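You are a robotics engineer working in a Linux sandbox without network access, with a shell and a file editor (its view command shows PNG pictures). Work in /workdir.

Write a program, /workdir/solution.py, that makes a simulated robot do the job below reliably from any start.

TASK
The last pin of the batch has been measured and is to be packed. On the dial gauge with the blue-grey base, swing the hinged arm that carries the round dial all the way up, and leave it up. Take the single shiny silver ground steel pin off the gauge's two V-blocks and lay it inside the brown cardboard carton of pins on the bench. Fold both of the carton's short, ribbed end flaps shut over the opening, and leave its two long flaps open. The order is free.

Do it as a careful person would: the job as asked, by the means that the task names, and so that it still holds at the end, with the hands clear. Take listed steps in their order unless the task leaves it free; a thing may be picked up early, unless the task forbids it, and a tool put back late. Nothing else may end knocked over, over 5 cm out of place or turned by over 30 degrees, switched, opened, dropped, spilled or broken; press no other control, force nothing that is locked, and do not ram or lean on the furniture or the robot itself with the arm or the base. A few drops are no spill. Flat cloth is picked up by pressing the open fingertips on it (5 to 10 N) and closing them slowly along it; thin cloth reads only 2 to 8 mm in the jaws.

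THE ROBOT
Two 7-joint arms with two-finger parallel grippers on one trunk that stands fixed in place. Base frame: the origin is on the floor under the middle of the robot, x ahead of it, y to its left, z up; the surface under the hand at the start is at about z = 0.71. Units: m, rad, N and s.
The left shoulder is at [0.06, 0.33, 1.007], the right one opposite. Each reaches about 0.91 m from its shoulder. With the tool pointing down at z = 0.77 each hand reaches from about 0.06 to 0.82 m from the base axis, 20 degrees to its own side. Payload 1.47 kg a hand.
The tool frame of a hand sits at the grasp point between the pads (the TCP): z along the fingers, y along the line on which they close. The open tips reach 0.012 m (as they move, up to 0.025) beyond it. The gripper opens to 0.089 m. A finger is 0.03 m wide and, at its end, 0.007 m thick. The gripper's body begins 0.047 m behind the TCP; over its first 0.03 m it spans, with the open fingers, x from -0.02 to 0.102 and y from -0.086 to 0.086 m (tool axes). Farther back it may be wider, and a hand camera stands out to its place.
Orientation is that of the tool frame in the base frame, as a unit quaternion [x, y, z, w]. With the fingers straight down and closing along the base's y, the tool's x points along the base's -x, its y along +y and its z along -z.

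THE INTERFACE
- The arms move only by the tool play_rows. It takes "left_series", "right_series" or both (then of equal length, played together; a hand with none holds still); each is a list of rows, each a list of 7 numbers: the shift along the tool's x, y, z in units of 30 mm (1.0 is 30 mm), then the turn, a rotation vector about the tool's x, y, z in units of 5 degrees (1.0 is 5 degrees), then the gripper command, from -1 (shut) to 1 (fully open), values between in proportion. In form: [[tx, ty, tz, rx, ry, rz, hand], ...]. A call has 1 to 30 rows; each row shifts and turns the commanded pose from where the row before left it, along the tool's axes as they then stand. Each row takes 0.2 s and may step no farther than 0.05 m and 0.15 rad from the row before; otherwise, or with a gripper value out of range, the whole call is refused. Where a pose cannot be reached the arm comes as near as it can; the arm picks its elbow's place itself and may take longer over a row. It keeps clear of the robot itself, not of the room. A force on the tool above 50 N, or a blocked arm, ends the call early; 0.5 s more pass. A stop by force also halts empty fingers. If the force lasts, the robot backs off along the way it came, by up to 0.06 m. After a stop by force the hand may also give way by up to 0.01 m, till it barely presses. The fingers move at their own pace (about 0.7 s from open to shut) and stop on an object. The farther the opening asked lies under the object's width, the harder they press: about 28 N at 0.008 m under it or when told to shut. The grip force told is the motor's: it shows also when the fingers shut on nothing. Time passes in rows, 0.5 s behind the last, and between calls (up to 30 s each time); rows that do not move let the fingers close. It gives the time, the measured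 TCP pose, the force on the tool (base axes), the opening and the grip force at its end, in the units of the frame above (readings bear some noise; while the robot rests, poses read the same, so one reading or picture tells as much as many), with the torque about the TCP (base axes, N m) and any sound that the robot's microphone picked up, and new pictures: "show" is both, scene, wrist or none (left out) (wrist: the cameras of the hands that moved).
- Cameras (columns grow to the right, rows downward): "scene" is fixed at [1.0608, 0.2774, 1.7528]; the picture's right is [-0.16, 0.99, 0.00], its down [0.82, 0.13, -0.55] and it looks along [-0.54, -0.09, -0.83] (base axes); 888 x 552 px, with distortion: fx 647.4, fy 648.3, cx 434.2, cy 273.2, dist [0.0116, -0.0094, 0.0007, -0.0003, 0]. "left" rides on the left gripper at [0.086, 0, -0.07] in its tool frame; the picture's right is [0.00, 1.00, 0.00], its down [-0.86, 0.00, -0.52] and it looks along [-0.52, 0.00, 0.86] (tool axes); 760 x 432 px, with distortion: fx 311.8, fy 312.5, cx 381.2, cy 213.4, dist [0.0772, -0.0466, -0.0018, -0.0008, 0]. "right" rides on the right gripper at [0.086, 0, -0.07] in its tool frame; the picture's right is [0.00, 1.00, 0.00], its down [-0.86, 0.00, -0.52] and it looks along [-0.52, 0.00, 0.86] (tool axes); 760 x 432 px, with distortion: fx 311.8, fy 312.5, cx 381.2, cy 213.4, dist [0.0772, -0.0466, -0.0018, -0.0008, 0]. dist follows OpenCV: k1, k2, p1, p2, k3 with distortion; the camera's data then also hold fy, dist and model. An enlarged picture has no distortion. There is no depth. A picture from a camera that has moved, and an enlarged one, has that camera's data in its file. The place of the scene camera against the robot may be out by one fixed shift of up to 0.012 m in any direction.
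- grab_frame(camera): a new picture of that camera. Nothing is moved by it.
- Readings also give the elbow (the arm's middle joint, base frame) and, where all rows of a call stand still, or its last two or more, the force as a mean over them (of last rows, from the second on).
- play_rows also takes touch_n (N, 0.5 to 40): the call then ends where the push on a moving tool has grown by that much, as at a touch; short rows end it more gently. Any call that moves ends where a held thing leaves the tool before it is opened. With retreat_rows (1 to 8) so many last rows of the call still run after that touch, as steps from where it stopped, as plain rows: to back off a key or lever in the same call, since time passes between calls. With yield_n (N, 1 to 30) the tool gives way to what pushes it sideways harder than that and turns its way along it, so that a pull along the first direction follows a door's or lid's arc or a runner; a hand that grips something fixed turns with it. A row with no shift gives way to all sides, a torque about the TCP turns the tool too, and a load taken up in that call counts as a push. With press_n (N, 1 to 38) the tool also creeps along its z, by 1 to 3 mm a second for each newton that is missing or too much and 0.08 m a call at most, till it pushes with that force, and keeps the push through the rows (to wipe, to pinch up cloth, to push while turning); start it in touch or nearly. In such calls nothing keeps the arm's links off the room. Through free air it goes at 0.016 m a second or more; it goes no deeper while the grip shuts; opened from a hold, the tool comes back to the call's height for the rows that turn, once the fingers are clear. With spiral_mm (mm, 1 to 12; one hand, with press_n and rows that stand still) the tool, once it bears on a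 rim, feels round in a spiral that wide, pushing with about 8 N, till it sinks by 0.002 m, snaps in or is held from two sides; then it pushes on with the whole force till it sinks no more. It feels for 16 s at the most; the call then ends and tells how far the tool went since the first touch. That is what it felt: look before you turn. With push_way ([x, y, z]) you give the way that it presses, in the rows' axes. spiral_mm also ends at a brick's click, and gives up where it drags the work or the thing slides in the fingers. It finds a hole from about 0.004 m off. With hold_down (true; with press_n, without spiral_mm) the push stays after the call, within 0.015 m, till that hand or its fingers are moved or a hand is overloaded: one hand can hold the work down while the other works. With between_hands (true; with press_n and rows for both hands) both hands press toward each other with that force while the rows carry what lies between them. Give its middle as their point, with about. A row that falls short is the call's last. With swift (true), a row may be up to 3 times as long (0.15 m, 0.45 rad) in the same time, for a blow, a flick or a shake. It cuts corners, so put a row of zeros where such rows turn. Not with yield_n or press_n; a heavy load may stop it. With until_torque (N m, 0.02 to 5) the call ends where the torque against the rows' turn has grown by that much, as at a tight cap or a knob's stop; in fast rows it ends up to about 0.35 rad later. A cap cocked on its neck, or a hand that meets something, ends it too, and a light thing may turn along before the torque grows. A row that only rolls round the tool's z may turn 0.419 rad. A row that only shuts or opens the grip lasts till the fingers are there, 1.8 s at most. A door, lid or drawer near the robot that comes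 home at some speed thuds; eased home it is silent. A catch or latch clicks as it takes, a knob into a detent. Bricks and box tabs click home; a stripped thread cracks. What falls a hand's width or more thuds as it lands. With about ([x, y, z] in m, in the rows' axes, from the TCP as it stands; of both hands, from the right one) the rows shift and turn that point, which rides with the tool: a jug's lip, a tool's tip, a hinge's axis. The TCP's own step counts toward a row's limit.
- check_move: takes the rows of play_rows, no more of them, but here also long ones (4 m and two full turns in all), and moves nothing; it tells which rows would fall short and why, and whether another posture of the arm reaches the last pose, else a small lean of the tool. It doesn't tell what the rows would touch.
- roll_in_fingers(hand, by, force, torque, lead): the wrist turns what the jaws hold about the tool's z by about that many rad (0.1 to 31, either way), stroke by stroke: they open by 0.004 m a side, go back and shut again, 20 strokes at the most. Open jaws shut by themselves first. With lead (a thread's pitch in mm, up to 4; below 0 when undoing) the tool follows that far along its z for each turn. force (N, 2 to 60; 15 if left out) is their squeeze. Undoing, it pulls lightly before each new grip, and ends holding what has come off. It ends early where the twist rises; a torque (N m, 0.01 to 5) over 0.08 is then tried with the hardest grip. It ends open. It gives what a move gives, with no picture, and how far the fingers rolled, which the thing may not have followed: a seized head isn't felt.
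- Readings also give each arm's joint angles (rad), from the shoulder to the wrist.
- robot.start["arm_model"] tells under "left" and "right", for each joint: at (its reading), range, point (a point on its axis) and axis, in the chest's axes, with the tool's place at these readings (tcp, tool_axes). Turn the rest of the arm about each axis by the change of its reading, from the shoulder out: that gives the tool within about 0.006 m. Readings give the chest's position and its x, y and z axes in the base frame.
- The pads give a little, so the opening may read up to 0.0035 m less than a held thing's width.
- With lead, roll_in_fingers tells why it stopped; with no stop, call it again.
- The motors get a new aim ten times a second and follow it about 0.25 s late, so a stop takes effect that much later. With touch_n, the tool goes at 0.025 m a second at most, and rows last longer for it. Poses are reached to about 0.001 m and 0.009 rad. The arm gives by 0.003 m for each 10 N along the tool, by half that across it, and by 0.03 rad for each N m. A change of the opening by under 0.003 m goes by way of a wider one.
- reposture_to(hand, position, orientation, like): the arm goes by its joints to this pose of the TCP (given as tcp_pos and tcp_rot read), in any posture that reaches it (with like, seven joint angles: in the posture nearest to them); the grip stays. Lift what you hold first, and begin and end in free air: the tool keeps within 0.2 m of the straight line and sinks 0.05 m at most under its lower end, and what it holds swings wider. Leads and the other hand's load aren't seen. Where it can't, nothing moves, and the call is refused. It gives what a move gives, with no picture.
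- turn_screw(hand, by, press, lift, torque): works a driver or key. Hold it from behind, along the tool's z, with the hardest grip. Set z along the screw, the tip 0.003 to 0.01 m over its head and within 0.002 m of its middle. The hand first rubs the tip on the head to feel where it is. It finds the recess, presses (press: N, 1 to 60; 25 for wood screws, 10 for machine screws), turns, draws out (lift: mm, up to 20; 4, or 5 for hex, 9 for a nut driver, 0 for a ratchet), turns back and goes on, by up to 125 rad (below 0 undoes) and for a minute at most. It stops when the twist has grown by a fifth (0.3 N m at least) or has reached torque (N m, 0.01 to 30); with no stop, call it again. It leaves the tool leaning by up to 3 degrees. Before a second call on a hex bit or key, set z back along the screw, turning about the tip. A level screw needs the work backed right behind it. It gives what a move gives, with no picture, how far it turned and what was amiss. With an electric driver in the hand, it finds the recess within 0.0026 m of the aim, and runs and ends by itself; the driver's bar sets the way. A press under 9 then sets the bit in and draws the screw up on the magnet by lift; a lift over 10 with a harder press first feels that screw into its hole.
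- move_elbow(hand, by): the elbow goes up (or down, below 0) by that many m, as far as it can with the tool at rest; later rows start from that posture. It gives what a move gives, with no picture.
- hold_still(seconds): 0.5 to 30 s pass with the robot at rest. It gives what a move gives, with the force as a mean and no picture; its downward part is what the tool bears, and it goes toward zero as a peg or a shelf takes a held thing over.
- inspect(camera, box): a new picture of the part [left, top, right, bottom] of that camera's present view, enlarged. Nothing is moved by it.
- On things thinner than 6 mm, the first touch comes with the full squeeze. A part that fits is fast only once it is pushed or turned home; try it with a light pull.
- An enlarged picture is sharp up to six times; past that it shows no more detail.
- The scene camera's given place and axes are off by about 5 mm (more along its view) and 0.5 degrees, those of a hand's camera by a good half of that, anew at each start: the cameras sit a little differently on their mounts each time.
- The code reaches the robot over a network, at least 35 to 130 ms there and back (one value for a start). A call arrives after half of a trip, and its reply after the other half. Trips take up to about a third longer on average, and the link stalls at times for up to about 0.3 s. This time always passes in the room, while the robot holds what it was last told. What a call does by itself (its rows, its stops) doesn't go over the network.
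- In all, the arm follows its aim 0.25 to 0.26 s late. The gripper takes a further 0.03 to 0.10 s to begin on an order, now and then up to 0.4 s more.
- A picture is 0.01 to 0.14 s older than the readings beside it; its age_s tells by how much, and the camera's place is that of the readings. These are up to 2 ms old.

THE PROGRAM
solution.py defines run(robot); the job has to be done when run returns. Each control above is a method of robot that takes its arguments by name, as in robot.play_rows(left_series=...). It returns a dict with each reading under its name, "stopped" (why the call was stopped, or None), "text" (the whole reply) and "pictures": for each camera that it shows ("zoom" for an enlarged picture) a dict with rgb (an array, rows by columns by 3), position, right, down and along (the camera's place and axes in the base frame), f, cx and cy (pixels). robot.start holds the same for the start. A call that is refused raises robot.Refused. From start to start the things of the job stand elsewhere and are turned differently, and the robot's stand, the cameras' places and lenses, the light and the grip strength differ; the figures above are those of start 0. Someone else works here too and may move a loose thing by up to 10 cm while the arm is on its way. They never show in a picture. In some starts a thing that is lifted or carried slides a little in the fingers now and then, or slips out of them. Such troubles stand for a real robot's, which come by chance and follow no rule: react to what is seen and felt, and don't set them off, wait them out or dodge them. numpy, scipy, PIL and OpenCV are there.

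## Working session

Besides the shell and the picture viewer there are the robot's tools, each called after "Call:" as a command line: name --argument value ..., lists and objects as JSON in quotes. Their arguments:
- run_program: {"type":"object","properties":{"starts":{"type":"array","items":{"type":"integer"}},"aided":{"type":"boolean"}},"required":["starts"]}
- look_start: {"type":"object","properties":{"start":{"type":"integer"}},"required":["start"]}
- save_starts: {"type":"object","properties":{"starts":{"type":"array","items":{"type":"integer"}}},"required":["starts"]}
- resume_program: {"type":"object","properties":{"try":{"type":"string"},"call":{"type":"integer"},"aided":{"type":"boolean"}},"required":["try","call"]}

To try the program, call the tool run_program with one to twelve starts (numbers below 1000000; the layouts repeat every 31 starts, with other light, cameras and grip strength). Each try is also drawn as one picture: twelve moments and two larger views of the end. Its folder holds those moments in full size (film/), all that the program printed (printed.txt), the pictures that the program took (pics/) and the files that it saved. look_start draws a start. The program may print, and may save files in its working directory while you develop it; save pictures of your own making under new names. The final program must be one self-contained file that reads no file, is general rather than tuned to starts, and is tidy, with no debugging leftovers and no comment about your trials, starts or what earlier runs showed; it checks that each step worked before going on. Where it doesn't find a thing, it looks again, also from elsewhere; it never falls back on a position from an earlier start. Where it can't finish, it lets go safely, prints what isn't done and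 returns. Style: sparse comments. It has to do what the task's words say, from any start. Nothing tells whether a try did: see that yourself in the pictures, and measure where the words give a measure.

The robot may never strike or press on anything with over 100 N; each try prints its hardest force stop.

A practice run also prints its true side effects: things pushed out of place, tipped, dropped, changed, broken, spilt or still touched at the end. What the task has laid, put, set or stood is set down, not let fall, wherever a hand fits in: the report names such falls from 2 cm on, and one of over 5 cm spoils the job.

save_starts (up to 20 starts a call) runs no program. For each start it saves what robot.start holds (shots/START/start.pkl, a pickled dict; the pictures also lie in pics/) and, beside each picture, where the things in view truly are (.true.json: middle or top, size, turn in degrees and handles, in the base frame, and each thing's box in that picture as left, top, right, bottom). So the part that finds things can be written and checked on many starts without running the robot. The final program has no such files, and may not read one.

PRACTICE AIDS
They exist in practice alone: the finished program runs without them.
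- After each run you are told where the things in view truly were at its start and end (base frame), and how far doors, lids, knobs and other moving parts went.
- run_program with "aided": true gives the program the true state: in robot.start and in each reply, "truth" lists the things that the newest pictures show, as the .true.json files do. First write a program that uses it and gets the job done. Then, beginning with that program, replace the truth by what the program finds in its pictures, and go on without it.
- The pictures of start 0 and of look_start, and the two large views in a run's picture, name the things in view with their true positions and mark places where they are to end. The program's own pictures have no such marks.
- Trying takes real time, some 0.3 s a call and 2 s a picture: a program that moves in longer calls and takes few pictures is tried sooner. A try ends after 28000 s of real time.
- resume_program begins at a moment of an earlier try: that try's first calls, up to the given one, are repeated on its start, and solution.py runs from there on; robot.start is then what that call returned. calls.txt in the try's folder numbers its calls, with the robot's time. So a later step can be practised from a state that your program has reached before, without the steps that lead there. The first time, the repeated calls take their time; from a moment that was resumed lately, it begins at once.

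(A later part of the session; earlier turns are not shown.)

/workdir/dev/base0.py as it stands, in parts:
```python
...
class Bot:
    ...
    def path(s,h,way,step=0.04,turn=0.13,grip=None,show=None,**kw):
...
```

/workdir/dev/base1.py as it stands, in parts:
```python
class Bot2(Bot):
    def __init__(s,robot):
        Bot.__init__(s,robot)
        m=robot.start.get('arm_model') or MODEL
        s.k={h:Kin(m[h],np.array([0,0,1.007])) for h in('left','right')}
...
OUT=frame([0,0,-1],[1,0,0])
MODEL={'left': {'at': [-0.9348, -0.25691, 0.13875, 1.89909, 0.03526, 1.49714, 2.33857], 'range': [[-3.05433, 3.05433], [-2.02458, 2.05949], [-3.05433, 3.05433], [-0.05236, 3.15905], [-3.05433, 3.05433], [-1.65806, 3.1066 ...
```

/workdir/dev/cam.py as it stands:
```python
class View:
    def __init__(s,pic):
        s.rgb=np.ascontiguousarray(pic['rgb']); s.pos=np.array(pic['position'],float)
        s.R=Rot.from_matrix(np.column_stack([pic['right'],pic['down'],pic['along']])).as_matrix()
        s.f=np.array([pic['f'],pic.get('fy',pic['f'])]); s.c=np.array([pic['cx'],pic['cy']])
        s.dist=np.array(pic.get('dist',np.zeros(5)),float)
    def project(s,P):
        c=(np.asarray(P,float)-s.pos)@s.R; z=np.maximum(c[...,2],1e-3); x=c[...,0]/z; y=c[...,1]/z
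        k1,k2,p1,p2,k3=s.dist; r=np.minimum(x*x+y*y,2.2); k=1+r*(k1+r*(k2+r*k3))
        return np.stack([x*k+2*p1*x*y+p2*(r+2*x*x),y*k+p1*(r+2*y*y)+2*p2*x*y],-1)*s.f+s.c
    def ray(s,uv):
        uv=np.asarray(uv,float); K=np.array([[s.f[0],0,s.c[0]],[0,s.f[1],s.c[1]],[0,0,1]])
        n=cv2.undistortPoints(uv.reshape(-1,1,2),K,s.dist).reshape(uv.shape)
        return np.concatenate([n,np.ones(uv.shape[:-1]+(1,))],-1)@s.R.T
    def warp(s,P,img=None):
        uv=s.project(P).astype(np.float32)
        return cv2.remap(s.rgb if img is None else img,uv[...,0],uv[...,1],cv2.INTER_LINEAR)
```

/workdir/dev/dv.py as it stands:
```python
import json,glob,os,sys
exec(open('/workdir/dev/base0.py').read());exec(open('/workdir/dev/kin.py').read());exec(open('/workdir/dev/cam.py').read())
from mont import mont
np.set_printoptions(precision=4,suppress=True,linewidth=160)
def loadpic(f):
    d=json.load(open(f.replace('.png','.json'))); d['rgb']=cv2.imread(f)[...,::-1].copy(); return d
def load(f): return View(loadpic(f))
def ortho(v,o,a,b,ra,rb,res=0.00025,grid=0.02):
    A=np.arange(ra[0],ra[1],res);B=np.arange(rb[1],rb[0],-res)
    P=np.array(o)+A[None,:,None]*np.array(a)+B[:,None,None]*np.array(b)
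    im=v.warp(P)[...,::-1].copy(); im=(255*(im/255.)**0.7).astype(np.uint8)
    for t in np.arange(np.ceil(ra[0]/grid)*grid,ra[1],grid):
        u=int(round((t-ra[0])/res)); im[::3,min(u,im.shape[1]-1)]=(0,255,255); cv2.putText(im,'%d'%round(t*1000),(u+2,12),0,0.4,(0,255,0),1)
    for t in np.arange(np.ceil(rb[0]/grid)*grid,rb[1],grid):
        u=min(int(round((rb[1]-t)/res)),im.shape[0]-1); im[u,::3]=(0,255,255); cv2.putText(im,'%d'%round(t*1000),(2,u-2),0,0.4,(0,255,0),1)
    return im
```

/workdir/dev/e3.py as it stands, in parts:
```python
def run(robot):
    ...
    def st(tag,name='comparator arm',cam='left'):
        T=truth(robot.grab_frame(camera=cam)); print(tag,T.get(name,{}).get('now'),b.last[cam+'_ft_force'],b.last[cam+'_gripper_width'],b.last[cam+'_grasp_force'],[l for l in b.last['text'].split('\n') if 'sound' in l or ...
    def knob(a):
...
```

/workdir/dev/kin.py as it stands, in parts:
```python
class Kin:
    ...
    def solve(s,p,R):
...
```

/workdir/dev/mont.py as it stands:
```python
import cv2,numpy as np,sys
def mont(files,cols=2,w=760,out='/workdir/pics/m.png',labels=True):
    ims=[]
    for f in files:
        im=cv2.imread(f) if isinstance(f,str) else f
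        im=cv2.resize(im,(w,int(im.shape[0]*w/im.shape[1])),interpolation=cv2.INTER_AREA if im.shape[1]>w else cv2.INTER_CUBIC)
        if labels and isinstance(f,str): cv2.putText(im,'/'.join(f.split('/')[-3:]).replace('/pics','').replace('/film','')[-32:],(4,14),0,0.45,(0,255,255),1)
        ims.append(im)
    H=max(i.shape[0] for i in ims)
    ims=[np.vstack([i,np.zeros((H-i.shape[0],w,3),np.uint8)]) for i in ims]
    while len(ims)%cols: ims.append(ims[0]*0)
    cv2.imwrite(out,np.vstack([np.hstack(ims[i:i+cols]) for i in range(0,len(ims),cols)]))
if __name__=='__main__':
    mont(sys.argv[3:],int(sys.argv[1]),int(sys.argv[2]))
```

```bash
cd /workdir/dev
cat > lay.py <<'E'
import json,pickle,numpy as np
def layout(s):
    T={}
    for c in ['scene','left','right']:
        for t in json.load(open(f'/workdir/shots/{s}/pics/000_{c}.true.json'))['things']:
            T.setdefault(t['name']+('_top' if 'top' in t else ''),t)
    o=np.array(T['pin carton outer short flap']['pivot']); i=np.array(T['pin carton inner short flap']['pivot'])
    c=(o+i)/2; yaw=np.arctan2(*(i-o)[1::-1])
    p=T['ground steel pin']
    return dict(gauge=np.array(T['comparator arm']['pivot'][:2]+[0.]),carton=np.array([c[0],c[1],yaw]),pin=(np.array(p['centre']),np.array([np.cos(np.radians(p['yaw'])),np.sin(np.radians(p['yaw'])),0])),T=T)
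def start(s): return pickle.load(open(f'/workdir/shots/{s}/start.pkl','rb'))
if __name__=='__main__':
  for s in range(31):
    L=layout(s); c=L['carton']; T=L['T']
    u=np.array([np.cos(c[2]),np.sin(c[2])]); v=np.array([-u[1],u[0]])
    print(s,c[:2].round(3),round(np.degrees(c[2])),'L %.3f R %.3f'%(np.hypot(c[0]-.06,c[1]-.33),np.hypot(c[0]-.06,c[1]+.33)),'pin rel',(L['pin'][0][:2]-L['gauge'][:2]).round(3),'dL %.3f'%np.hypot(*(L['pin'][0][:2]-[.06,.33])),'taped v',round((np.array(T['pin carton taped flap']['pivot'][:2])-c[:2])@v,3),'c-g',(c[:2]-L['gauge'][:2]).round(2))
E
python3 lay.py
```

```text
0 [ 0.463 -0.218] -86 L 0.680 R 0.418 pin rel [0.074 0.066] dL 0.619 taped v -0.085 c-g [-0.12 -0.64]
1 [ 0.495 -0.228] 70 L 0.708 R 0.447 pin rel [0.12 0.  ] dL 0.651 taped v -0.085 c-g [-0.09 -0.65]
2 [ 0.551 -0.222] -88 L 0.739 R 0.503 pin rel [ 0.028 -0.005] dL 0.554 taped v -0.085 c-g [-0.03 -0.59]
3 [ 0.546 -0.145] -87 L 0.679 R 0.520 pin rel [0.043 0.034] dL 0.569 taped v -0.085 c-g [-0.04 -0.46]
4 [ 0.586 -0.153] 95 L 0.714 R 0.555 pin rel [0.041 0.018] dL 0.675 taped v -0.085 c-g [-0.1  -0.57]
5 [ 0.494 -0.074] -90 L 0.593 R 0.504 pin rel [0.12 0.  ] dL 0.611 taped v -0.086 c-g [-0.04 -0.54]
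6 [ 0.43  -0.067] 92 L 0.543 R 0.454 pin rel [0.078 0.018] dL 0.563 taped v -0.085 c-g [-0.11 -0.49]
7 [ 0.558 -0.169] -102 L 0.705 R 0.523 pin rel [ 0.038 -0.031] dL 0.613 taped v -0.086 c-g [-0.08 -0.54]
8 [ 0.465 -0.196] -90 L 0.664 R 0.426 pin rel [0.055 0.081] dL 0.557 taped v -0.086 c-g [-0.07 -0.62]
9 [ 0.549 -0.495] 179 L 0.959 R 0.516 pin rel [ 0.014 -0.033] dL 0.658 taped v -0.085 c-g [-0.09 -0.56]
10 [ 0.494 -0.115] 174 L 0.622 R 0.484 pin rel [ 0.037 -0.028] dL 0.573 taped v -0.085 c-g [-0.09 -0.58]
11 [ 0.517 -0.192] 73 L 0.694 R 0.477 pin rel [0.12 0.  ] dL 0.646 taped v -0.086 c-g [-0.07 -0.56]
12 [ 0.548 -0.065] 93 L 0.628 R 0.555 pin rel [0.12 0.  ] dL 0.660 taped v -0.085 c-g [-0.04 -0.53]
13 [ 0.534 -0.19 ] -91 L 0.703 R 0.494 pin rel [ 0.081 -0.003] dL 0.607 taped v -0.086 c-g [-0.05 -0.56]
14 [ 0.449 -0.188] 107 L 0.648 R 0.414 pin rel [0.12 0.  ] dL 0.602 taped v -0.086 c-g [-0.09 -0.61]
15 [ 0.509 -0.06 ] -80 L 0.595 R 0.524 pin rel [0.12 0.  ] dL 0.651 taped v -0.086 c-g [-0.08 -0.48]
16 [ 0.549 -0.151] 111 L 0.686 R 0.521 pin rel [ 0.045 -0.015] dL 0.621 taped v -0.086 c-g [-0.09 -0.52]
17 [ 0.488 -0.092] -71 L 0.601 R 0.490 pin rel [0.12 0.  ] dL 0.651 taped v -0.085 c-g [-0.1  -0.51]
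18 [ 0.423 -0.189] -82 L 0.633 R 0.389 pin rel [0.12 0.  ] dL 0.602 taped v -0.086 c-g [-0.11 -0.61]
19 [ 0.47  -0.219] -71 L 0.685 R 0.425 pin rel [0.12 0.  ] dL 0.602 taped v -0.085 c-g [-0.07 -0.64]
20 [ 0.501 -0.222] -88 L 0.707 R 0.454 pin rel [0.072 0.006] dL 0.549 taped v -0.085 c-g [-0.03 -0.59]
21 [ 0.649 -0.167] -77 L 0.771 R 0.611 pin rel [ 0.031 -0.023] dL 0.716 taped v -0.085 c-g [-0.09 -0.64]
22 [ 0.472 -0.265] -93 L 0.724 R 0.417 pin rel [ 0.043 -0.03 ] dL 0.518 taped v -0.085 c-g [-0.06 -0.64]
23 [ 0.5   -0.216] 112 L 0.701 R 0.455 pin rel [ 0.026 -0.015] dL 0.552 taped v -0.085 c-g [-0.08 -0.54]
24 [ 0.601 -0.172] -88 L 0.738 R 0.564 pin rel [0.069 0.075] dL 0.665 taped v -0.085 c-g [-0.03 -0.59]
25 [ 0.514 -0.233] 72 L 0.724 R 0.464 pin rel [ 0.035 -0.018] dL 0.565 taped v -0.085 c-g [-0.07 -0.65]
26 [ 0.467 -0.045] -96 L 0.553 R 0.497 pin rel [0.12 0.  ] dL 0.602 taped v -0.085 c-g [-0.07 -0.46]
27 [ 0.476 -0.175] 93 L 0.654 R 0.444 pin rel [0.063 0.026] dL 0.611 taped v -0.085 c-g [-0.11 -0.64]
28 [ 0.499 -0.201] -75 L 0.689 R 0.458 pin rel [0.12 0.  ] dL 0.651 taped v -0.086 c-g [-0.09 -0.62]
29 [ 0.5   -0.134] 76 L 0.639 R 0.482 pin rel [0.12 0.  ] dL 0.646 taped v -0.085 c-g [-0.08 -0.5 ]
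30 [ 0.463 -0.178] 79 L 0.648 R 0.431 pin rel [ 0.075 -0.077] dL 0.600 taped v -0.086 c-g [-0.12 -0.6 ]
```

```bash
mkdir -p /workdir/src; cd /workdir/src; cat > a_geom.py <<'E'
"""Raise the dial gauge's arm, lay the ground pin in the carton and fold its short flaps."""
import itertools
from collections import namedtuple

import cv2
import numpy as np
from scipy.optimize import least_squares, minimize
from scipy.spatial.transform import Rotation

X, Y, Z = np.eye(3)
BENCH_Z = 0.710
TRAVEL_Z = 1.00
PIN_R, PIN_LEN = 0.006, 0.150


class Trouble(Exception):
    """A step did not work; the job looks again and retries it."""


# ---------------------------------------------------------------- geometry

def unit(v):
    v = np.asarray(v, float)
    return v / np.linalg.norm(v, axis=-1, keepdims=True)


def turn(axis, degrees):
    return cv2.Rodrigues(unit(axis) * np.radians(degrees))[0]


def rotvec(R):
    return Rotation.from_matrix(R).as_rotvec()


def frame(z, x):
    z = unit(z)
    x = unit(x - z * np.dot(x, z))
    return np.column_stack([x, np.cross(z, x), z])


def flat(v):
    return np.asarray(v) * [1, 1, 0]


def heading(degrees):
    return np.array([np.cos(np.radians(degrees)), np.sin(np.radians(degrees)), 0.0])


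def blend(a, b, t):
    return a[0] + t * (b[0] - a[0]), a[1] @ cv2.Rodrigues(t * rotvec(a[1].T @ b[1]))[0]


def subdivide(way, step, angle):
    out = [way[0]]
    for a, b in zip(way, way[1:]):
        n = max(np.linalg.norm(b[0] - a[0]) / step, np.linalg.norm(rotvec(a[1].T @ b[1])) / angle)
        n = max(1, int(np.ceil(n)))
        out += [blend(a, b, (i + 1) / n) for i in range(n)]
    return out


def box_points(lo, hi, step):
    axes = [np.linspace(a, b, max(2, int(np.ceil((b - a) / step)) + 1)) for a, b in zip(lo, hi)]
    grid = np.stack(np.meshgrid(*axes), -1).reshape(-1, 3)
    return grid[(np.isclose(grid, lo) | np.isclose(grid, hi)).any(1)]


def box_corners(lo, hi):
    return np.array(list(itertools.product(*zip(lo, hi))))


def disc_points(centre, radii, offsets, count):
    """Rings about the x axis."""
    return np.array([np.add(centre, [x, r * np.cos(a), r * np.sin(a)]) for x in offsets for r in radii
                     for a in np.linspace(0, 2 * np.pi, count, endpoint=False)])


def box_distance(points, lo, hi):
    d = np.maximum(lo - points, points - hi)
    return np.linalg.norm(np.maximum(d, 0), axis=-1) + np.minimum(d.max(-1), 0)


# ---------------------------------------------------------------- the things of the job

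class Pin(namedtuple('Pin', 'centre axis')):
    def line(self, count=31):
        return self.centre + np.linspace(-0.5, 0.5, count)[:, None] * PIN_LEN * self.axis

    def cloud(self):
        ring = disc_points([0, 0, 0], [PIN_R], np.linspace(-0.5, 0.5, 26) * PIN_LEN, 6)
        return self.centre + ring @ frame(np.cross(self.axis, np.cross(Z, self.axis)), self.axis).T


class Gauge:
    """The dial gauge. Its frame is on the hinge, with x along the lowered arm."""
    HINGE_Z, UP = 0.792, 100.0
    PLATE = ([-0.020, -0.0875, -0.082], [0.130, 0.0875, -0.060])
    POST = [([-0.015, -0.021, -0.060], [0.015, 0.021, -0.008]),
            ([-0.012, -0.022, -0.008], [0.012, 0.022, 0.013]),
            ([0.012, -0.008, -0.021], [0.029, 0.008, -0.004])]
    BLOCKS = [([0.064, y, -0.060], [0.106, y + 0.020, -0.030]) for y in (-0.055, 0.035)]
    BAR = ([0.0, -0.006, -0.004], [0.124, 0.006, 0.004])
    STEM = ([0.080, -0.004, -0.030], [0.090, 0.004, 0.018])
    CAP = ([0.081, -0.004, 0.086], [0.091, 0.004, 0.098])
    KNOB, KNOB_R = np.array([0.133, 0.0, 0.002]), 0.011
    DIAL, DIAL_R = np.array([0.087, 0.0, 0.052]), 0.036

    def __init__(self, x, y, yaw):
        self.pose = np.array([x, y, yaw])
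        self.hinge = np.array([x, y, self.HINGE_Z])
        self.R = turn(Z, yaw)

    def fixed(self, points):
        return self.hinge + np.asarray(points) @ self.R.T

    def swung(self, points, angle):
        return self.fixed(np.asarray(points) @ turn(-Y, angle).T)

    def local(self, points):
        return (points - self.hinge) @ self.R

    def knob_points(self):
        r = self.KNOB_R
        return np.vstack([disc_points(self.KNOB, [np.sqrt(r * r - x * x)], [x], 12) for x in np.linspace(-r, r, 7)])

    def dial_points(self):
        return np.vstack([disc_points(self.DIAL, [self.DIAL_R], np.linspace(-0.012, 0.012, 5), 40),
                          disc_points(self.DIAL, [0.009, 0.018, 0.027], [-0.012, 0.012], 20)])

    def cloud(self, angle, without=None):
        moving = [box_points(*b, 0.005) for b in (self.BAR, self.STEM, self.CAP)]
        moving += [p for name, p in (('knob', self.knob_points()), ('dial', self.dial_points())) if name != without]
        still = [box_points(*b, 0.005) for b in self.POST + self.BLOCKS]
        return np.vstack([self.swung(np.vstack(moving), angle), self.fixed(np.vstack(still))])

    def plate_cloud(self):
        lo, hi = self.PLATE
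        return self.fixed(box_points([lo[0], lo[1], hi[2] - 1e-4], hi, 0.006))


class Carton:
    """The carton. Flaps 0 and 1 are the short ones, 2 and 3 the long ones; 0 degrees is shut."""
    HALF = np.array([0.146, 0.087])
    RIM_Z, FILL_Z = 0.820, 0.736
    SHORT_FLAPS = (0, 1)
    # outward direction, hinge distance, hinge height, length, half width
    FLAPS = [(-X, 0.144, 0.818, 0.102, 0.080), (X, 0.144, 0.818, 0.102, 0.080),
             (-Y, 0.085, 0.822, 0.088, 0.144), (Y, 0.085, 0.822, 0.088, 0.144)]

    def __init__(self, x, y, yaw, angles):
        self.pose = np.array([x, y, yaw])
        self.centre = np.array([x, y, 0.0])
        self.R = turn(Z, yaw)
        self.angles = np.array(angles, float)

    def world(self, points):
        return self.centre + np.asarray(points) @ self.R.T

    def local(self, points):
        return (points - self.centre) @ self.R

    def on_flap(self, i, radius, side=0.0, angle=None):
        out, distance, height = self.FLAPS[i][:3]
        a = np.radians(self.angles[i] if angle is None else angle)
        radius, side = np.asarray(radius)[..., None], np.asarray(side)[..., None]
        return self.world(out * distance + Z * height + radius * (Z * np.sin(a) - out * np.cos(a))
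                          + side * np.cross(Z, out))

    def flap_corners(self, i, angle=None):
        length, half = self.FLAPS[i][3:]
        return self.on_flap(i, [0, length, length, 0], [-half, -half, half, half], angle)

    def cloud(self, without=None):
        parts = []
        for half in (self.HALF, self.HALF - 0.005):
            p = box_points([*-half, BENCH_Z], [*half, self.RIM_Z], 0.012)
            parts.append(self.world(p[np.isclose(np.abs(p[:, :2]), half).any(1)]))
        for i, (_, _, _, length, half) in enumerate(self.FLAPS):
            if i != without:
                r, s = np.meshgrid(np.linspace(0, length, 9), np.linspace(-half, half, int(half / 0.005)))
                parts.append(self.on_flap(i, r.ravel(), s.ravel()))
        return np.vstack(parts)

    def holds(self, point):
        p = self.local(point)
        return bool((np.abs(p[:2]) < self.HALF).all() and p[2] < self.RIM_Z)


# ---------------------------------------------------------------- the gripper's shape

def tip_reach(opening):
    """How far the fingertips stand out beyond the TCP."""
    return 0.025 - 0.05 * (1 - np.sqrt(1 - ((opening / 2 - 0.011) / 0.05) ** 2))


def gripper_boxes(opening):
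    """Boxes over (x, |y|, z) of the tool frame, and the extra room that each should have."""
    w, t = opening / 2, tip_reach(opening)
    parts = np.array([
        (-0.016, 0.016, w, w + 0.007, t - 0.042, t, 0.0),
        (-0.010, 0.010, w, w + 0.013, t - 0.045, t - 0.011, 0.0),
        (-0.015, 0.015, w, w + 0.020, -0.050, t - 0.042, 0.001),
        (-0.009, 0.009, w, w + 0.034, -0.060, t - 0.052, 0.001),
        (-0.008, 0.008, w, min(w + 0.053, 0.088), -0.090, t - 0.062, 0.002),
        (-0.025, 0.032, -1, 0.053, -0.090, -0.047, 0.002),
        (-0.038, 0.038, -1, 0.053, -0.195, -0.090, 0.003),
        (-0.058, -0.030, -1, 0.019, -0.123, -0.083, 0.002),
        (0.035, 0.080, -1, 0.008, -0.130, -0.088, 0.003),
        (0.072, 0.110, -1, 0.020, -0.102, -0.065, 0.003),
        (-0.060, 0.060, -1, 0.060, -0.320, -0.195, 0.010)])
    return parts[:, 0:6:2], parts[:, 1:6:2], parts[:, 6]


def clearance(cloud, poses, opening, cap=0.03):
    """Least gap between the gripper at these poses and a cloud of points, up to cap."""
    lo, hi, room = gripper_boxes(opening)
    least = cap
    for p, R in poses:
        local = (cloud - p) @ R
        local[:, 1] = np.abs(local[:, 1])
        local = local[((local > lo.min(0) - cap) & (local < hi.max(0) + cap)).all(1)]
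        if len(local):
            least = min(least, (box_distance(local[:, None], lo, hi) - room).min())
    return least


def lowest_point(pose, opening):
    lo, hi, _ = gripper_boxes(opening)
    corners = np.vstack([box_corners([a[0], -b[1], a[2]], b) for a, b in zip(lo, hi)])
    return pose[0][2] + (corners @ pose[1][2]).min()

E
cat > b_hand.py <<'E'

# ---------------------------------------------------------------- arms

class Kinematics:
    STRETCH = 0.642

    def __init__(self, model, chest):
        self.at = np.array(model['at'])
        self.lo, self.hi = np.array(model['range']).T
        self.points, self.axes = np.array(model['point']) + chest, unit(model['axis'])
        self.tcp = np.array(model['tcp']) + chest
        self.R = Rotation.from_matrix(np.array(model['tool_axes']).T).as_matrix()
        self.shoulder = self.points[0]

    def forward(self, q):
        R, t, points, axes = np.eye(3), np.zeros(3), [], []
        for point, axis, change in zip(self.points, self.axes, q - self.at):
            points.append(R @ point + t)
            axes.append(R @ axis)
            R = R @ cv2.Rodrigues(axis * change)[0]
            t = points[-1] - R @ point
        return R @ self.tcp + t, R @ self.R, np.array(points), np.array(axes)

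    def inverse(self, pose, q, margin=0.15):
        """Joint angles near q that reach the pose, or None."""
        for _ in range(60):
            p, R, points, axes = self.forward(q)
            error = np.r_[pose[0] - p, 0.25 * cv2.Rodrigues(pose[1] @ R.T)[0].ravel()]
            size = np.linalg.norm(error)
            if size < 5e-4:
                return q
            J = np.vstack([np.cross(axes, p - points).T, 0.25 * axes.T])
            step = J.T @ np.linalg.solve(J @ J.T + 4e-4 * np.eye(6), error * min(1, 0.12 / size))
            q = np.clip(q + step, self.lo + margin, self.hi - margin)
        return None

    def stretch(self, pose):
        """Distance from the shoulder to the wrist."""
        z = pose[1][:, 2]
        d = pose[0] - 0.247 * z - self.shoulder
        return np.hypot(d @ z, np.linalg.norm(np.cross(d, z)) - 0.076)

    def outward(self, point):
        return unit(flat(point - self.shoulder))

    def eased(self, pose, limit=0.625):
        """The pose, leaned away from the shoulder as far as the reach asks."""
        axis = np.cross(self.outward(pose[0]), Z)
        for lean in range(0, 62, 2):
            leaned = pose[0], turn(axis, lean) @ pose[1]
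            if self.stretch(leaned) < limit:
                break
        return leaned

    def posture(self, way):
        """An elbow-up posture at the way's first pose from which all of it can be followed, or None."""
        way = subdivide(way, 0.05, 0.25)
        if max(map(self.stretch, way)) > self.STRETCH:
            return None
        p, R = way[0]
        out = self.outward(p - 0.2 * R[:, 2])
        swing = np.arctan2(out[1], out[0]) * self.axes[0, 2]
        found = [self.inverse(way[0], np.array([swing, 0.2, 0, 1.6, 0, 1.3, roll])) for roll in (0, 2, -2)]
        for first in sorted((q for q in found if q is not None), key=lambda q: abs(q[2]) + 0.3 * abs(q[4])):
            q = first
            for pose in way[1:]:
                q = self.inverse(pose, q)
                if q is None:
                    break
            if q is not None and abs(first[2]) < 1.2 and abs(q[2]) < 1.2:
                return first
        return None


class Hand:
    FULL = 0.089

    def __init__(self, robot, side, readings):
        self.robot, self.side, self.readings = robot, side, readings
        self.kin = Kinematics(readings['arm_model'][side], np.array(readings['chest position']))
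        self.aim = self.pose()
        self.grip = 1.0
        self.camera_fix = np.zeros(6)

    def read(self, name):
        return np.array(self.readings[f'{self.side}_{name}'])

    def pose(self):
        return self.read('tcp_pos'), Rotation.from_quat(self.read('tcp_rot')).as_matrix()

    def width(self):
        return float(self.read('gripper_width'))

    def note(self, reply, aim):
        self.readings.update(reply)
        lost = reply['stopped'] or 'commanded pose is now' in reply['text'] or not self.is_at(aim, 0.008)
        self.aim = self.pose() if lost else aim
        return reply['stopped']

    def is_at(self, pose, within=0.004):
        p, R = self.pose()
        return np.linalg.norm(p - pose[0]) < within and np.linalg.norm(rotvec(R.T @ pose[1])) < 10 * within

    def follow(self, way, step=0.03, angle=0.12, **guard):
        """Moves through the poses; returns why it stopped early, or None."""
        poses = subdivide([self.aim, *way], step, angle)
        rows = [[*(a[1].T @ (b[0] - a[0]) / 0.03).tolist(), *(np.degrees(rotvec(a[1].T @ b[1])) / 5).tolist(),
                 self.grip] for a, b in zip(poses, poses[1:])]
        for i in range(0, len(rows), 30):
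            part = rows[i:i + 30]
            aim = poses[i + len(part)]
            stopped = self.note(self.robot.play_rows(**{f'{self.side}_series': part}, **guard), aim)
            if stopped or self.aim is not aim:
                return stopped or 'fell short'
        return None

    def move(self, way, **options):
        stopped = self.follow(way, **options)
        if stopped:
            raise Trouble(f'the {self.side} hand did not get through ({stopped})')

    def shift(self, by, **options):
        return self.follow([(self.aim[0] + by, self.aim[1])], **options)

    def set_opening(self, opening):
        self.grip = float(np.clip(2 * opening / self.FULL - 1, -1, 1))
        self.follow([self.aim])

    def mean_force(self):
        self.note(self.robot.hold_still(seconds=0.8), self.aim)
        return self.read('ft_force')

    def rise(self):
        p, R = self.aim
        if p[2] < TRAVEL_Z - 0.01:
            heights = np.arange(p[2] + 0.04, TRAVEL_Z + 0.04, 0.04).clip(max=TRAVEL_Z)
            self.move([self.kin.eased((np.r_[p[:2], z], R), self.kin.STRETCH) for z in heights])

    def travel(self, way):
        """Goes through free air to the first pose of a way, in a posture that suits the rest of it."""
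        self.rise()
        q = self.kin.posture(way)
        if q is None:
            raise Trouble(f'a pose is out of the {self.side} hand\'s reach')
        p, R = way[0]
        try:
            reply = self.robot.reposture_to(hand=self.side, position=p.tolist(), like=q.tolist(),
                                            orientation=Rotation.from_matrix(R).as_quat().tolist())
        except self.robot.Refused as reason:
            raise Trouble(f'the {self.side} arm found no way ({reason})')
        if self.note(reply, way[0]) or not self.is_at(way[0], 0.008):
            raise Trouble(f'the {self.side} arm did not arrive ({reply["stopped"]})')

    def park(self):
        out = heading(50 * np.sign(self.kin.shoulder[1]))
        pose = flat(self.kin.shoulder) + 0.36 * out + 1.12 * Z, frame(-Z, out)
        if not self.is_at(pose, 0.01):
            self.travel([pose])

E
cat > c_plan.py <<'E'

# ---------------------------------------------------------------- planning

Swing = namedtuple('Swing', 'hand opening squeeze approach arc')
Grasp = namedtuple('Grasp', 'hand opening approach escape held')
Fold = namedtuple('Fold', 'key hand approach sweep')
PIN_DEPTH = 0.020


def from_above(hand, pose, step=0.04):
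    """A way that comes straight down to the pose from the travel height."""
    p, R = pose
    n = max(1, int(np.ceil((TRAVEL_Z - p[2]) / step)))
    heights = np.linspace(max(TRAVEL_Z, p[2] + 0.02), p[2], n + 1)[:-1]
    return [hand.kin.eased((np.r_[p[:2], z], R), hand.kin.STRETCH - 0.002) for z in heights] + [pose]


def plan_swing(hands, gauge, others):
    """Holds the knob, or the dial's case where the knob is out of reach; the grip turns on its own axis."""
    knob = [('knob', gauge.KNOB + 0.003 * X, 0.015, 0.044, 0.010, lean, 30, side)
            for lean in (-8, -4, 0, 4) for side in (0, 16, -16)]
    dial = [('dial', gauge.DIAL, 0.008, Hand.FULL, 0.066, lean, 55, 0) for lean in (10, 20, 30, 40)]
    for (part, point, depth, opening, squeeze, lean, gain, side), hand in itertools.product(knob + dial, hands):
        def pose(angle):
            slip = lean + gain * angle / gauge.UP - angle
            R = gauge.R @ turn(-Y, angle) @ turn(X, side) @ turn(-Y, slip) @ frame(-Z, X)
            return gauge.swung(point, angle) - depth * R[:, 2], R
        p, R = pose(0)
        approach = from_above(hand, hand.kin.eased((p - 0.03 * R[:, 2], R), hand.kin.STRETCH)) + [(p, R)]
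        angles = np.linspace(0, gauge.UP, 6)
        if max(hand.kin.stretch(pose(a)) for a in angles) > hand.kin.STRETCH:
            continue
        gaps = [clearance(np.vstack([gauge.cloud(a, part), others]), [pose(a)], opening) for a in angles]
        gaps.append(clearance(np.vstack([gauge.cloud(0), others]), subdivide(approach, 0.015, 0.1), opening))
        if min(gaps) > 0.004 and hand.kin.posture(approach + [pose(a) for a in angles]) is not None:
            return Swing(hand, opening, squeeze, approach, pose)
    raise Trouble('no hand can get at the gauge arm')


def pin_in_world(held, pose):
    return Pin(pose[0] + pose[1] @ held.centre, pose[1] @ held.axis)


def pin_clearance(cloud, held, poses):
    least = 0.03
    for pose in poses:
        centre, axis = pin_in_world(held, pose)
        d = cloud - centre
        d -= np.clip(d @ axis, PIN_R - PIN_LEN / 2, PIN_LEN / 2 - PIN_R)[:, None] * axis
        least = min(least, np.linalg.norm(d, axis=1).min() - PIN_R)
    return least


def laying_pose(held, pin):
    """The tool pose that puts the held pin there, with the fingers pointing down."""
    R = frame(np.cross(pin.axis, np.cross(-Z, pin.axis)), pin.axis) @ \
        frame(np.cross(held.axis, np.cross(Z, held.axis)), held.axis).T
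    return pin.centre - R @ held.centre, R


def plan_escape(hand, pose, held, cloud, opening):
    """Lifts the pin out, first stepping aside where something stands over it."""
    p, R = pose
    axis = pin_in_world(held, pose).axis
    across = np.cross(Z, axis)
    steps = [a * across + b * axis for a in (0, 0.008, -0.008, 0.016, -0.016, 0.03, -0.03)
             for b in (0, 0.03, -0.03, 0.06, -0.06, 0.1, -0.1)]
    at_rest = min(pin_clearance(cloud, held, [(p + 0.003 * Z, R)]), clearance(cloud, [pose], opening))
    options = []
    for step in sorted(steps, key=np.linalg.norm):
        low = [(p + 0.003 * Z, R), (p + 0.010 * Z, R)]
        top = from_above(hand, (p + 0.012 * Z + step, R))[::-1]
        lifted, near = subdivide(top, 0.01, 0.1), subdivide(low + top[:1], 0.006, 0.1)
        if max(map(hand.kin.stretch, lifted)) > hand.kin.STRETCH:
            continue
        if min(pin_clearance(cloud, held, near), clearance(cloud, near, opening)) < min(at_rest - 0.001, 0.003):
            continue
        gap = min(pin_clearance(cloud, held, lifted), clearance(cloud, lifted[::2], opening))
        options.append((min(gap, 0.008) - 0.02 * np.linalg.norm(step), gap, low[1:] + top))
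        if gap > 0.008:
            break
    return max(options, key=lambda o: o[0])[1:] if options else (-1.0, None)


def plan_packing(hand, held, carton):
    """A way down into the carton that lays the pin lengthwise on the others, or None."""
    cloud, options = carton.cloud(), []
    for sign, along, across in itertools.product((1, -1), np.linspace(-0.04, 0.04, 5), (0, 0.008, -0.008)):
        pin = Pin(carton.world([along, across, carton.FILL_Z + PIN_R]), sign * carton.R[:, 0])
        p, R = laying_pose(held, pin)
        stretch = hand.kin.stretch((p, R))
        if stretch < hand.kin.STRETCH - 0.003:
            facing = R[:, 0] @ hand.kin.outward(p)
            options.append((abs(along) + 3 * abs(across) + 3 * max(stretch - 0.615, 0) - 0.02 * facing, (p, R)))
    for _, (p, R) in sorted(options, key=lambda o: o[0]):
        way = from_above(hand, (p, R)) + [(p - 0.014 * Z, R)]
        poses = subdivide(way, 0.025, 0.1)
        if clearance(cloud, poses, 0.020) > 0.010 and pin_clearance(cloud, held, poses) > 0.015 \
                and hand.kin.posture(way) is not None:
            return way
    return None


def plan_grasp(hands, pin, cloud, carton):
    """The roomiest grasp, by preference one with which that hand can also reach into the carton."""
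    options = []
    down = np.cross(pin.axis, np.cross(-Z, pin.axis))
    for hand, sign, pitch, along, opening in itertools.product(
            hands, (1, -1), (0, 12, -12), np.linspace(-0.056, 0.056, 15), (0.022, 0.028, 0.036)):
        R = frame(down, sign * pin.axis) @ turn(Y, pitch)
        depth = PIN_DEPTH + 0.0035 * abs(pitch) / 12
        pose = pin.centre + along * pin.axis - depth * R[:, 2], R
        stretch = hand.kin.stretch(pose)
        if stretch > hand.kin.STRETCH:
            continue
        gap = min(clearance(cloud, [pose], opening), opening / 2 - PIN_R)
        cost = 0.06 * abs(along) + 0.0025 * abs(pitch) / 12 + 0.1 * max(stretch - 0.62, 0) \
            + 0.0005 * (1 - R[:, 0] @ hand.kin.outward(pose[0]))
        if gap > 0:
            options.append((min(gap, 0.009) - cost, gap, cost, hand, pose, opening))
    best, best_score, packs = None, -np.inf, {}
    for bound, gap, cost, hand, pose, opening in sorted(options, key=lambda o: -o[0]):
        if bound <= best_score:
            break
        held = Pin((pin.centre - pose[0]) @ pose[1], pin.axis @ pose[1])
        key = hand.side, *np.round(held.centre, 3), *np.round(held.axis * np.sign(held.axis[0]), 2)
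        if key not in packs:
            packs[key] = plan_packing(hand, held, carton) is not None
        cost += 0 if packs[key] else 0.004
        if min(gap, 0.009) - cost <= best_score:
            continue
        approach = from_above(hand, pose)
        gap = min(gap, clearance(cloud, subdivide(approach, 0.012, 0.1), opening))
        if gap <= 0 or min(gap, 0.009) - cost <= best_score:
            continue
        room, escape = plan_escape(hand, pose, held, cloud, 2 * PIN_R)
        score = min(gap, room + 0.002, 0.009) - cost
        if room > 0 and score > best_score and hand.kin.posture(approach + escape) is not None:
            best, best_score = Grasp(hand, opening, approach, escape, held), score
    if best is None:
        raise Trouble('no hand can get at the pin')
    return best


def plan_fold(hands, carton, i, others, failed):
    """The shut fingers go under the flap, lift it and sweep it over to just short of shut."""
    cloud = np.vstack([carton.cloud(without=i), others])
    out = carton.R @ carton.FLAPS[i][0]
    across = np.cross(Z, out)
    length, half = carton.FLAPS[i][3:]
    start, radius, options = carton.angles[i], length - 0.026, []
    for hand, bearing, lean, flip, roll, side in itertools.product(
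            hands, (0, 40, -40, 75, -75, 105, -105), (48, 38), (1, -1), (0, 90, -90), (0, 0.03, -0.03)):
        key = i, hand.side, bearing
        back = turn(Z, bearing) @ out
        first = frame(-Z * np.cos(np.radians(lean)) - back * np.sin(np.radians(lean)), flip * np.cross(Z, back))
        upright = frame(-Z, turn(Z, roll + 90 * round(bearing / 90)) @ (flip * across))
        edge = np.sign(bearing) * (half - 0.026)

        def pose(angle):
            tip = carton.on_flap(i, radius, np.interp(angle, [90, 150], [side, edge]), angle)
            last = hand.kin.eased((tip + 0.024 * Z, upright), 0.632)
            R = blend((tip, first), last, np.interp(angle, [65, 165], [1, 0]))[1]
            return tip - tip_reach(0) * R[:, 2], R
        under = pose(start + 13)
        if hand.kin.stretch(under) > hand.kin.STRETCH:
            continue
        entry = (under[0] + 0.055 * back, under[1])
        cost = abs(bearing) / 100 + (lean < 45) * 0.3 + abs(roll) / 900 + 3 * abs(side) + 2 * failed.count(key) \
            + 3 * hand.kin.stretch(entry)
        sweep = [pose(a) for a in np.linspace(start + 13, 14, 3 + int(start / 12))]
        options.append((cost, Fold(key, hand, from_above(hand, entry) + [under], sweep)))
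    flap = carton.cloud()
    for need in (0.014, 0.006):
        for _, fold in sorted(options, key=lambda o: o[0]):
            p, R = fold.sweep[-1]
            sweep = fold.sweep + [(p - 0.018 * Z, R)]
            if clearance(cloud, sweep[::-1], 0.0) > need and min(lowest_point(s, 0.0) for s in sweep[:2]) > 0.76 \
                    and clearance(np.vstack([flap, others]), fold.approach[:-1], 0.0) > need \
                    and fold.hand.kin.posture(fold.approach + sweep) is not None:
                return fold
    raise Trouble('no hand can get under a short flap')

E
cat > ../dev/tplan.py <<'E'
import sys,time; sys.path.insert(0,'/workdir/dev')
from lay import *
for f in ('a_geom','b_hand','c_plan'): exec(open(f'/workdir/src/{f}.py').read())
np.set_printoptions(precision=3,suppress=True)
for s in map(int,sys.argv[1:]) if sys.argv[1:] else range(31):
    L=layout(s); d=start(s); hands=[Hand(None,h,d) for h in('left','right')]
    g=Gauge(*L['gauge']); c=Carton(L['carton'][0],L['carton'][1],np.degrees(L['carton'][2]),[170,178,136,99]); pin=Pin(*L['pin'])
    t=time.time(); o=f'{s}: '
    try:
        w=plan_swing(hands,g,c.cloud()); R=w.arc(0)[1]; o+=f'{w.hand.side[0]} {w.opening} {R[:,2].round(2)}'
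    except Trouble as e: o+=str(e)
    try:
        cl=np.vstack([g.cloud(0 if s==2 else 100),c.cloud()])
        G=plan_grasp(hands,pin,cl,c); way=plan_packing(G.hand,G.held,c)
        o+=f' | {G.hand.side[0]} w{G.opening} x{G.held.centre[0]:.3f} p{G.held.axis[2]:.1f} gap {clearance(cl,subdivide(G.approach,.01,.1),G.opening):.4f} st {G.hand.kin.stretch(G.approach[-1]):.3f} esc {np.linalg.norm(flat(G.escape[1][0]-G.escape[0][0])):.3f} '+('RELAY' if way is None else f'{G.hand.kin.stretch(way[-1]):.3f}')
    except Trouble as e: o+=' | '+str(e)
    o+=f' {time.time()-t:.1f}s'
    for i in (0,1):
        try:
            F=plan_fold(hands,c,i,g.cloud(100),[]); o+=f' | {F.key[1][0]}{F.key[2]} {F.sweep[0][1][2,2]:.2f}'; c.angles[i]=0
        except Trouble as e: o+=' | '+str(e)
    print(o,f'{time.time()-t:.1f}s',flush=True)
E
python3 ../dev/tplan.py
```

```text
0: l 0.044 [-0.14  0.   -0.99] | l w0.036 x-0.056 p0.0 gap 0.0116 st 0.599 esc 0.008 0.618 0.5s | l0 -0.67 | r-75 -0.67 3.0s
1: l 0.044 [-0.14  0.   -0.99] | l w0.036 x0.000 p0.0 gap 0.0190 st 0.575 esc 0.000 0.621 0.3s | r-40 -0.67 | l40 -0.67 2.3s
2: l 0.044 [-0.14  0.   -0.99] | l w0.036 x0.047 p-0.2 gap 0.0102 st 0.489 esc 0.000 0.587 0.6s | l40 -0.67 | r-75 -0.67 2.5s
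3: l 0.044 [-0.14  0.   -0.99] | l w0.036 x-0.056 p0.0 gap 0.0162 st 0.503 esc 0.060 0.615 0.8s | l40 -0.67 | r-75 -0.67 2.6s
4: l 0.089 [ 0.17  0.   -0.98] | no hand can get at the pin 2.1s | r-75 -0.67 | l40 -0.67 3.7s
5: l 0.044 [-0.14  0.   -0.99] | l w0.036 x0.000 p0.0 gap 0.0190 st 0.535 esc 0.000 0.517 0.3s | l40 -0.67 | r-40 -0.67 2.7s
6: l 0.044 [-0.14  0.   -0.99] | l w0.028 x-0.040 p0.0 gap 0.0084 st 0.520 esc 0.008 0.467 0.6s | r-40 -0.67 | l0 -0.79 3.4s
7: l 0.089 [ 0.17  0.   -0.98] | l w0.036 x-0.048 p0.0 gap 0.0125 st 0.532 esc 0.031 0.625 1.3s | l40 -0.67 | r-40 -0.67 3.6s
8: l 0.044 [-0.14  0.   -0.99] | l w0.036 x0.023 p0.2 gap 0.0105 st 0.514 esc 0.000 0.615 0.5s | l0 -0.67 | r-40 -0.67 3.6s
9: l 0.089 [ 0.17  0.   -0.98] | l w0.036 x0.055 p-0.2 gap 0.0027 st 0.610 esc 0.016 RELAY 3.1s | r105 -0.79 | r-75 -0.67 7.9s
10: l 0.044 [-0.14  0.   -0.99] | l w0.036 x-0.048 p0.0 gap 0.0088 st 0.476 esc 0.031 0.552 1.1s | r-75 -0.67 | r0 -0.67 3.2s
11: l 0.044 [-0.14  0.   -0.99] | l w0.036 x0.000 p0.0 gap 0.0190 st 0.570 esc 0.000 0.618 0.3s | r-40 -0.67 | l40 -0.67 2.3s
12: l 0.044 [-0.14  0.   -0.99] | l w0.036 x0.000 p0.0 gap 0.0190 st 0.584 esc 0.000 0.552 0.3s | r-40 -0.67 | l40 -0.67 2.1s
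13: l 0.044 [-0.14  0.   -0.99] | l w0.028 x-0.008 p0.0 gap 0.0059 st 0.538 esc 0.000 0.619 1.6s | l40 -0.67 | r-75 -0.67 3.7s
14: l 0.044 [-0.14  0.   -0.99] | l w0.036 x0.000 p0.0 gap 0.0190 st 0.526 esc 0.000 0.572 0.3s | r-75 -0.67 | l0 -0.67 3.0s
15: l 0.044 [-0.14  0.   -0.99] | l w0.036 x0.000 p0.0 gap 0.0190 st 0.575 esc 0.000 0.519 0.3s | l0 -0.67 | r-75 -0.67 3.1s
16: l 0.089 [ 0.17  0.   -0.98] | l w0.022 x0.055 p0.2 gap 0.0018 st 0.532 esc 0.000 0.529 2.2s | r-75 -0.67 | l0 -0.67 4.4s
17: l 0.044 [-0.14  0.   -0.99] | l w0.036 x0.000 p0.0 gap 0.0190 st 0.575 esc 0.000 0.525 0.3s | l0 -0.67 | r-75 -0.67 2.8s
18: l 0.044 [-0.14  0.   -0.99] | l w0.036 x0.000 p0.0 gap 0.0190 st 0.526 esc 0.000 0.558 0.3s | l0 -0.67 | r-40 -0.67 3.4s
19: l 0.044 [-0.14  0.   -0.99] | l w0.036 x0.000 p0.0 gap 0.0190 st 0.526 esc 0.000 0.609 0.3s | l0 -0.67 | r-75 -0.67 3.1s
20: l 0.044 [-0.14  0.   -0.99] | l w0.022 x0.000 p0.0 gap 0.0033 st 0.473 esc 0.008 0.615 0.7s | l40 -0.67 | r-75 -0.67 3.3s
21: l 0.089 [ 0.34  0.   -0.94] | l w0.036 x-0.056 p0.0 gap 0.0114 st 0.623 esc 0.034 RELAY 1.4s | l40 -0.67 | r-75 -0.67 3.5s
22: l 0.044 [-0.14  0.   -0.99] | l w0.036 x-0.056 p0.0 gap 0.0156 st 0.436 esc 0.030 0.635 1.7s | l40 -0.67 | r-75 -0.67 4.6s
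23: l 0.044 [-0.14  0.   -0.99] | l w0.028 x-0.056 p0.0 gap 0.0052 st 0.488 esc 0.100 0.610 1.5s | r-75 -0.67 | l0 -0.67 3.8s
24: l 0.089 [ 0.17  0.   -0.98] | l w0.036 x0.039 p-0.2 gap 0.0107 st 0.607 esc 0.000 0.638 0.7s | l40 -0.67 | r-75 -0.67 2.8s
25: l 0.044 [-0.14  0.   -0.99] | l w0.022 x-0.056 p0.0 gap 0.0062 st 0.490 esc 0.100 0.639 1.6s | r-40 -0.67 | l40 -0.67 4.1s
26: l 0.044 [-0.14  0.   -0.99] | l w0.036 x0.000 p0.0 gap 0.0190 st 0.526 esc 0.000 0.478 0.3s | l40 -0.67 | r0 -0.67 3.4s
27: l 0.044 [-0.14  0.   -0.99] | l w0.022 x-0.056 p0.0 gap 0.0050 st 0.582 esc 0.061 0.591 0.9s | r-40 -0.67 | l0 -0.67 3.7s
28: l 0.044 [-0.14  0.   -0.99] | l w0.036 x0.000 p0.0 gap 0.0190 st 0.575 esc 0.000 0.613 0.3s | l0 -0.67 | r-75 -0.67 2.8s
29: l 0.044 [-0.14  0.   -0.99] | l w0.036 x0.000 p0.0 gap 0.0190 st 0.570 esc 0.000 0.563 0.3s | r0 -0.67 | l40 -0.67 3.1s
30: l 0.044 [-0.14  0.   -0.99] | l w0.036 x-0.056 p0.0 gap 0.0110 st 0.580 esc 0.000 0.583 0.5s | r-40 -0.67 | l40 -0.67 2.9s
```

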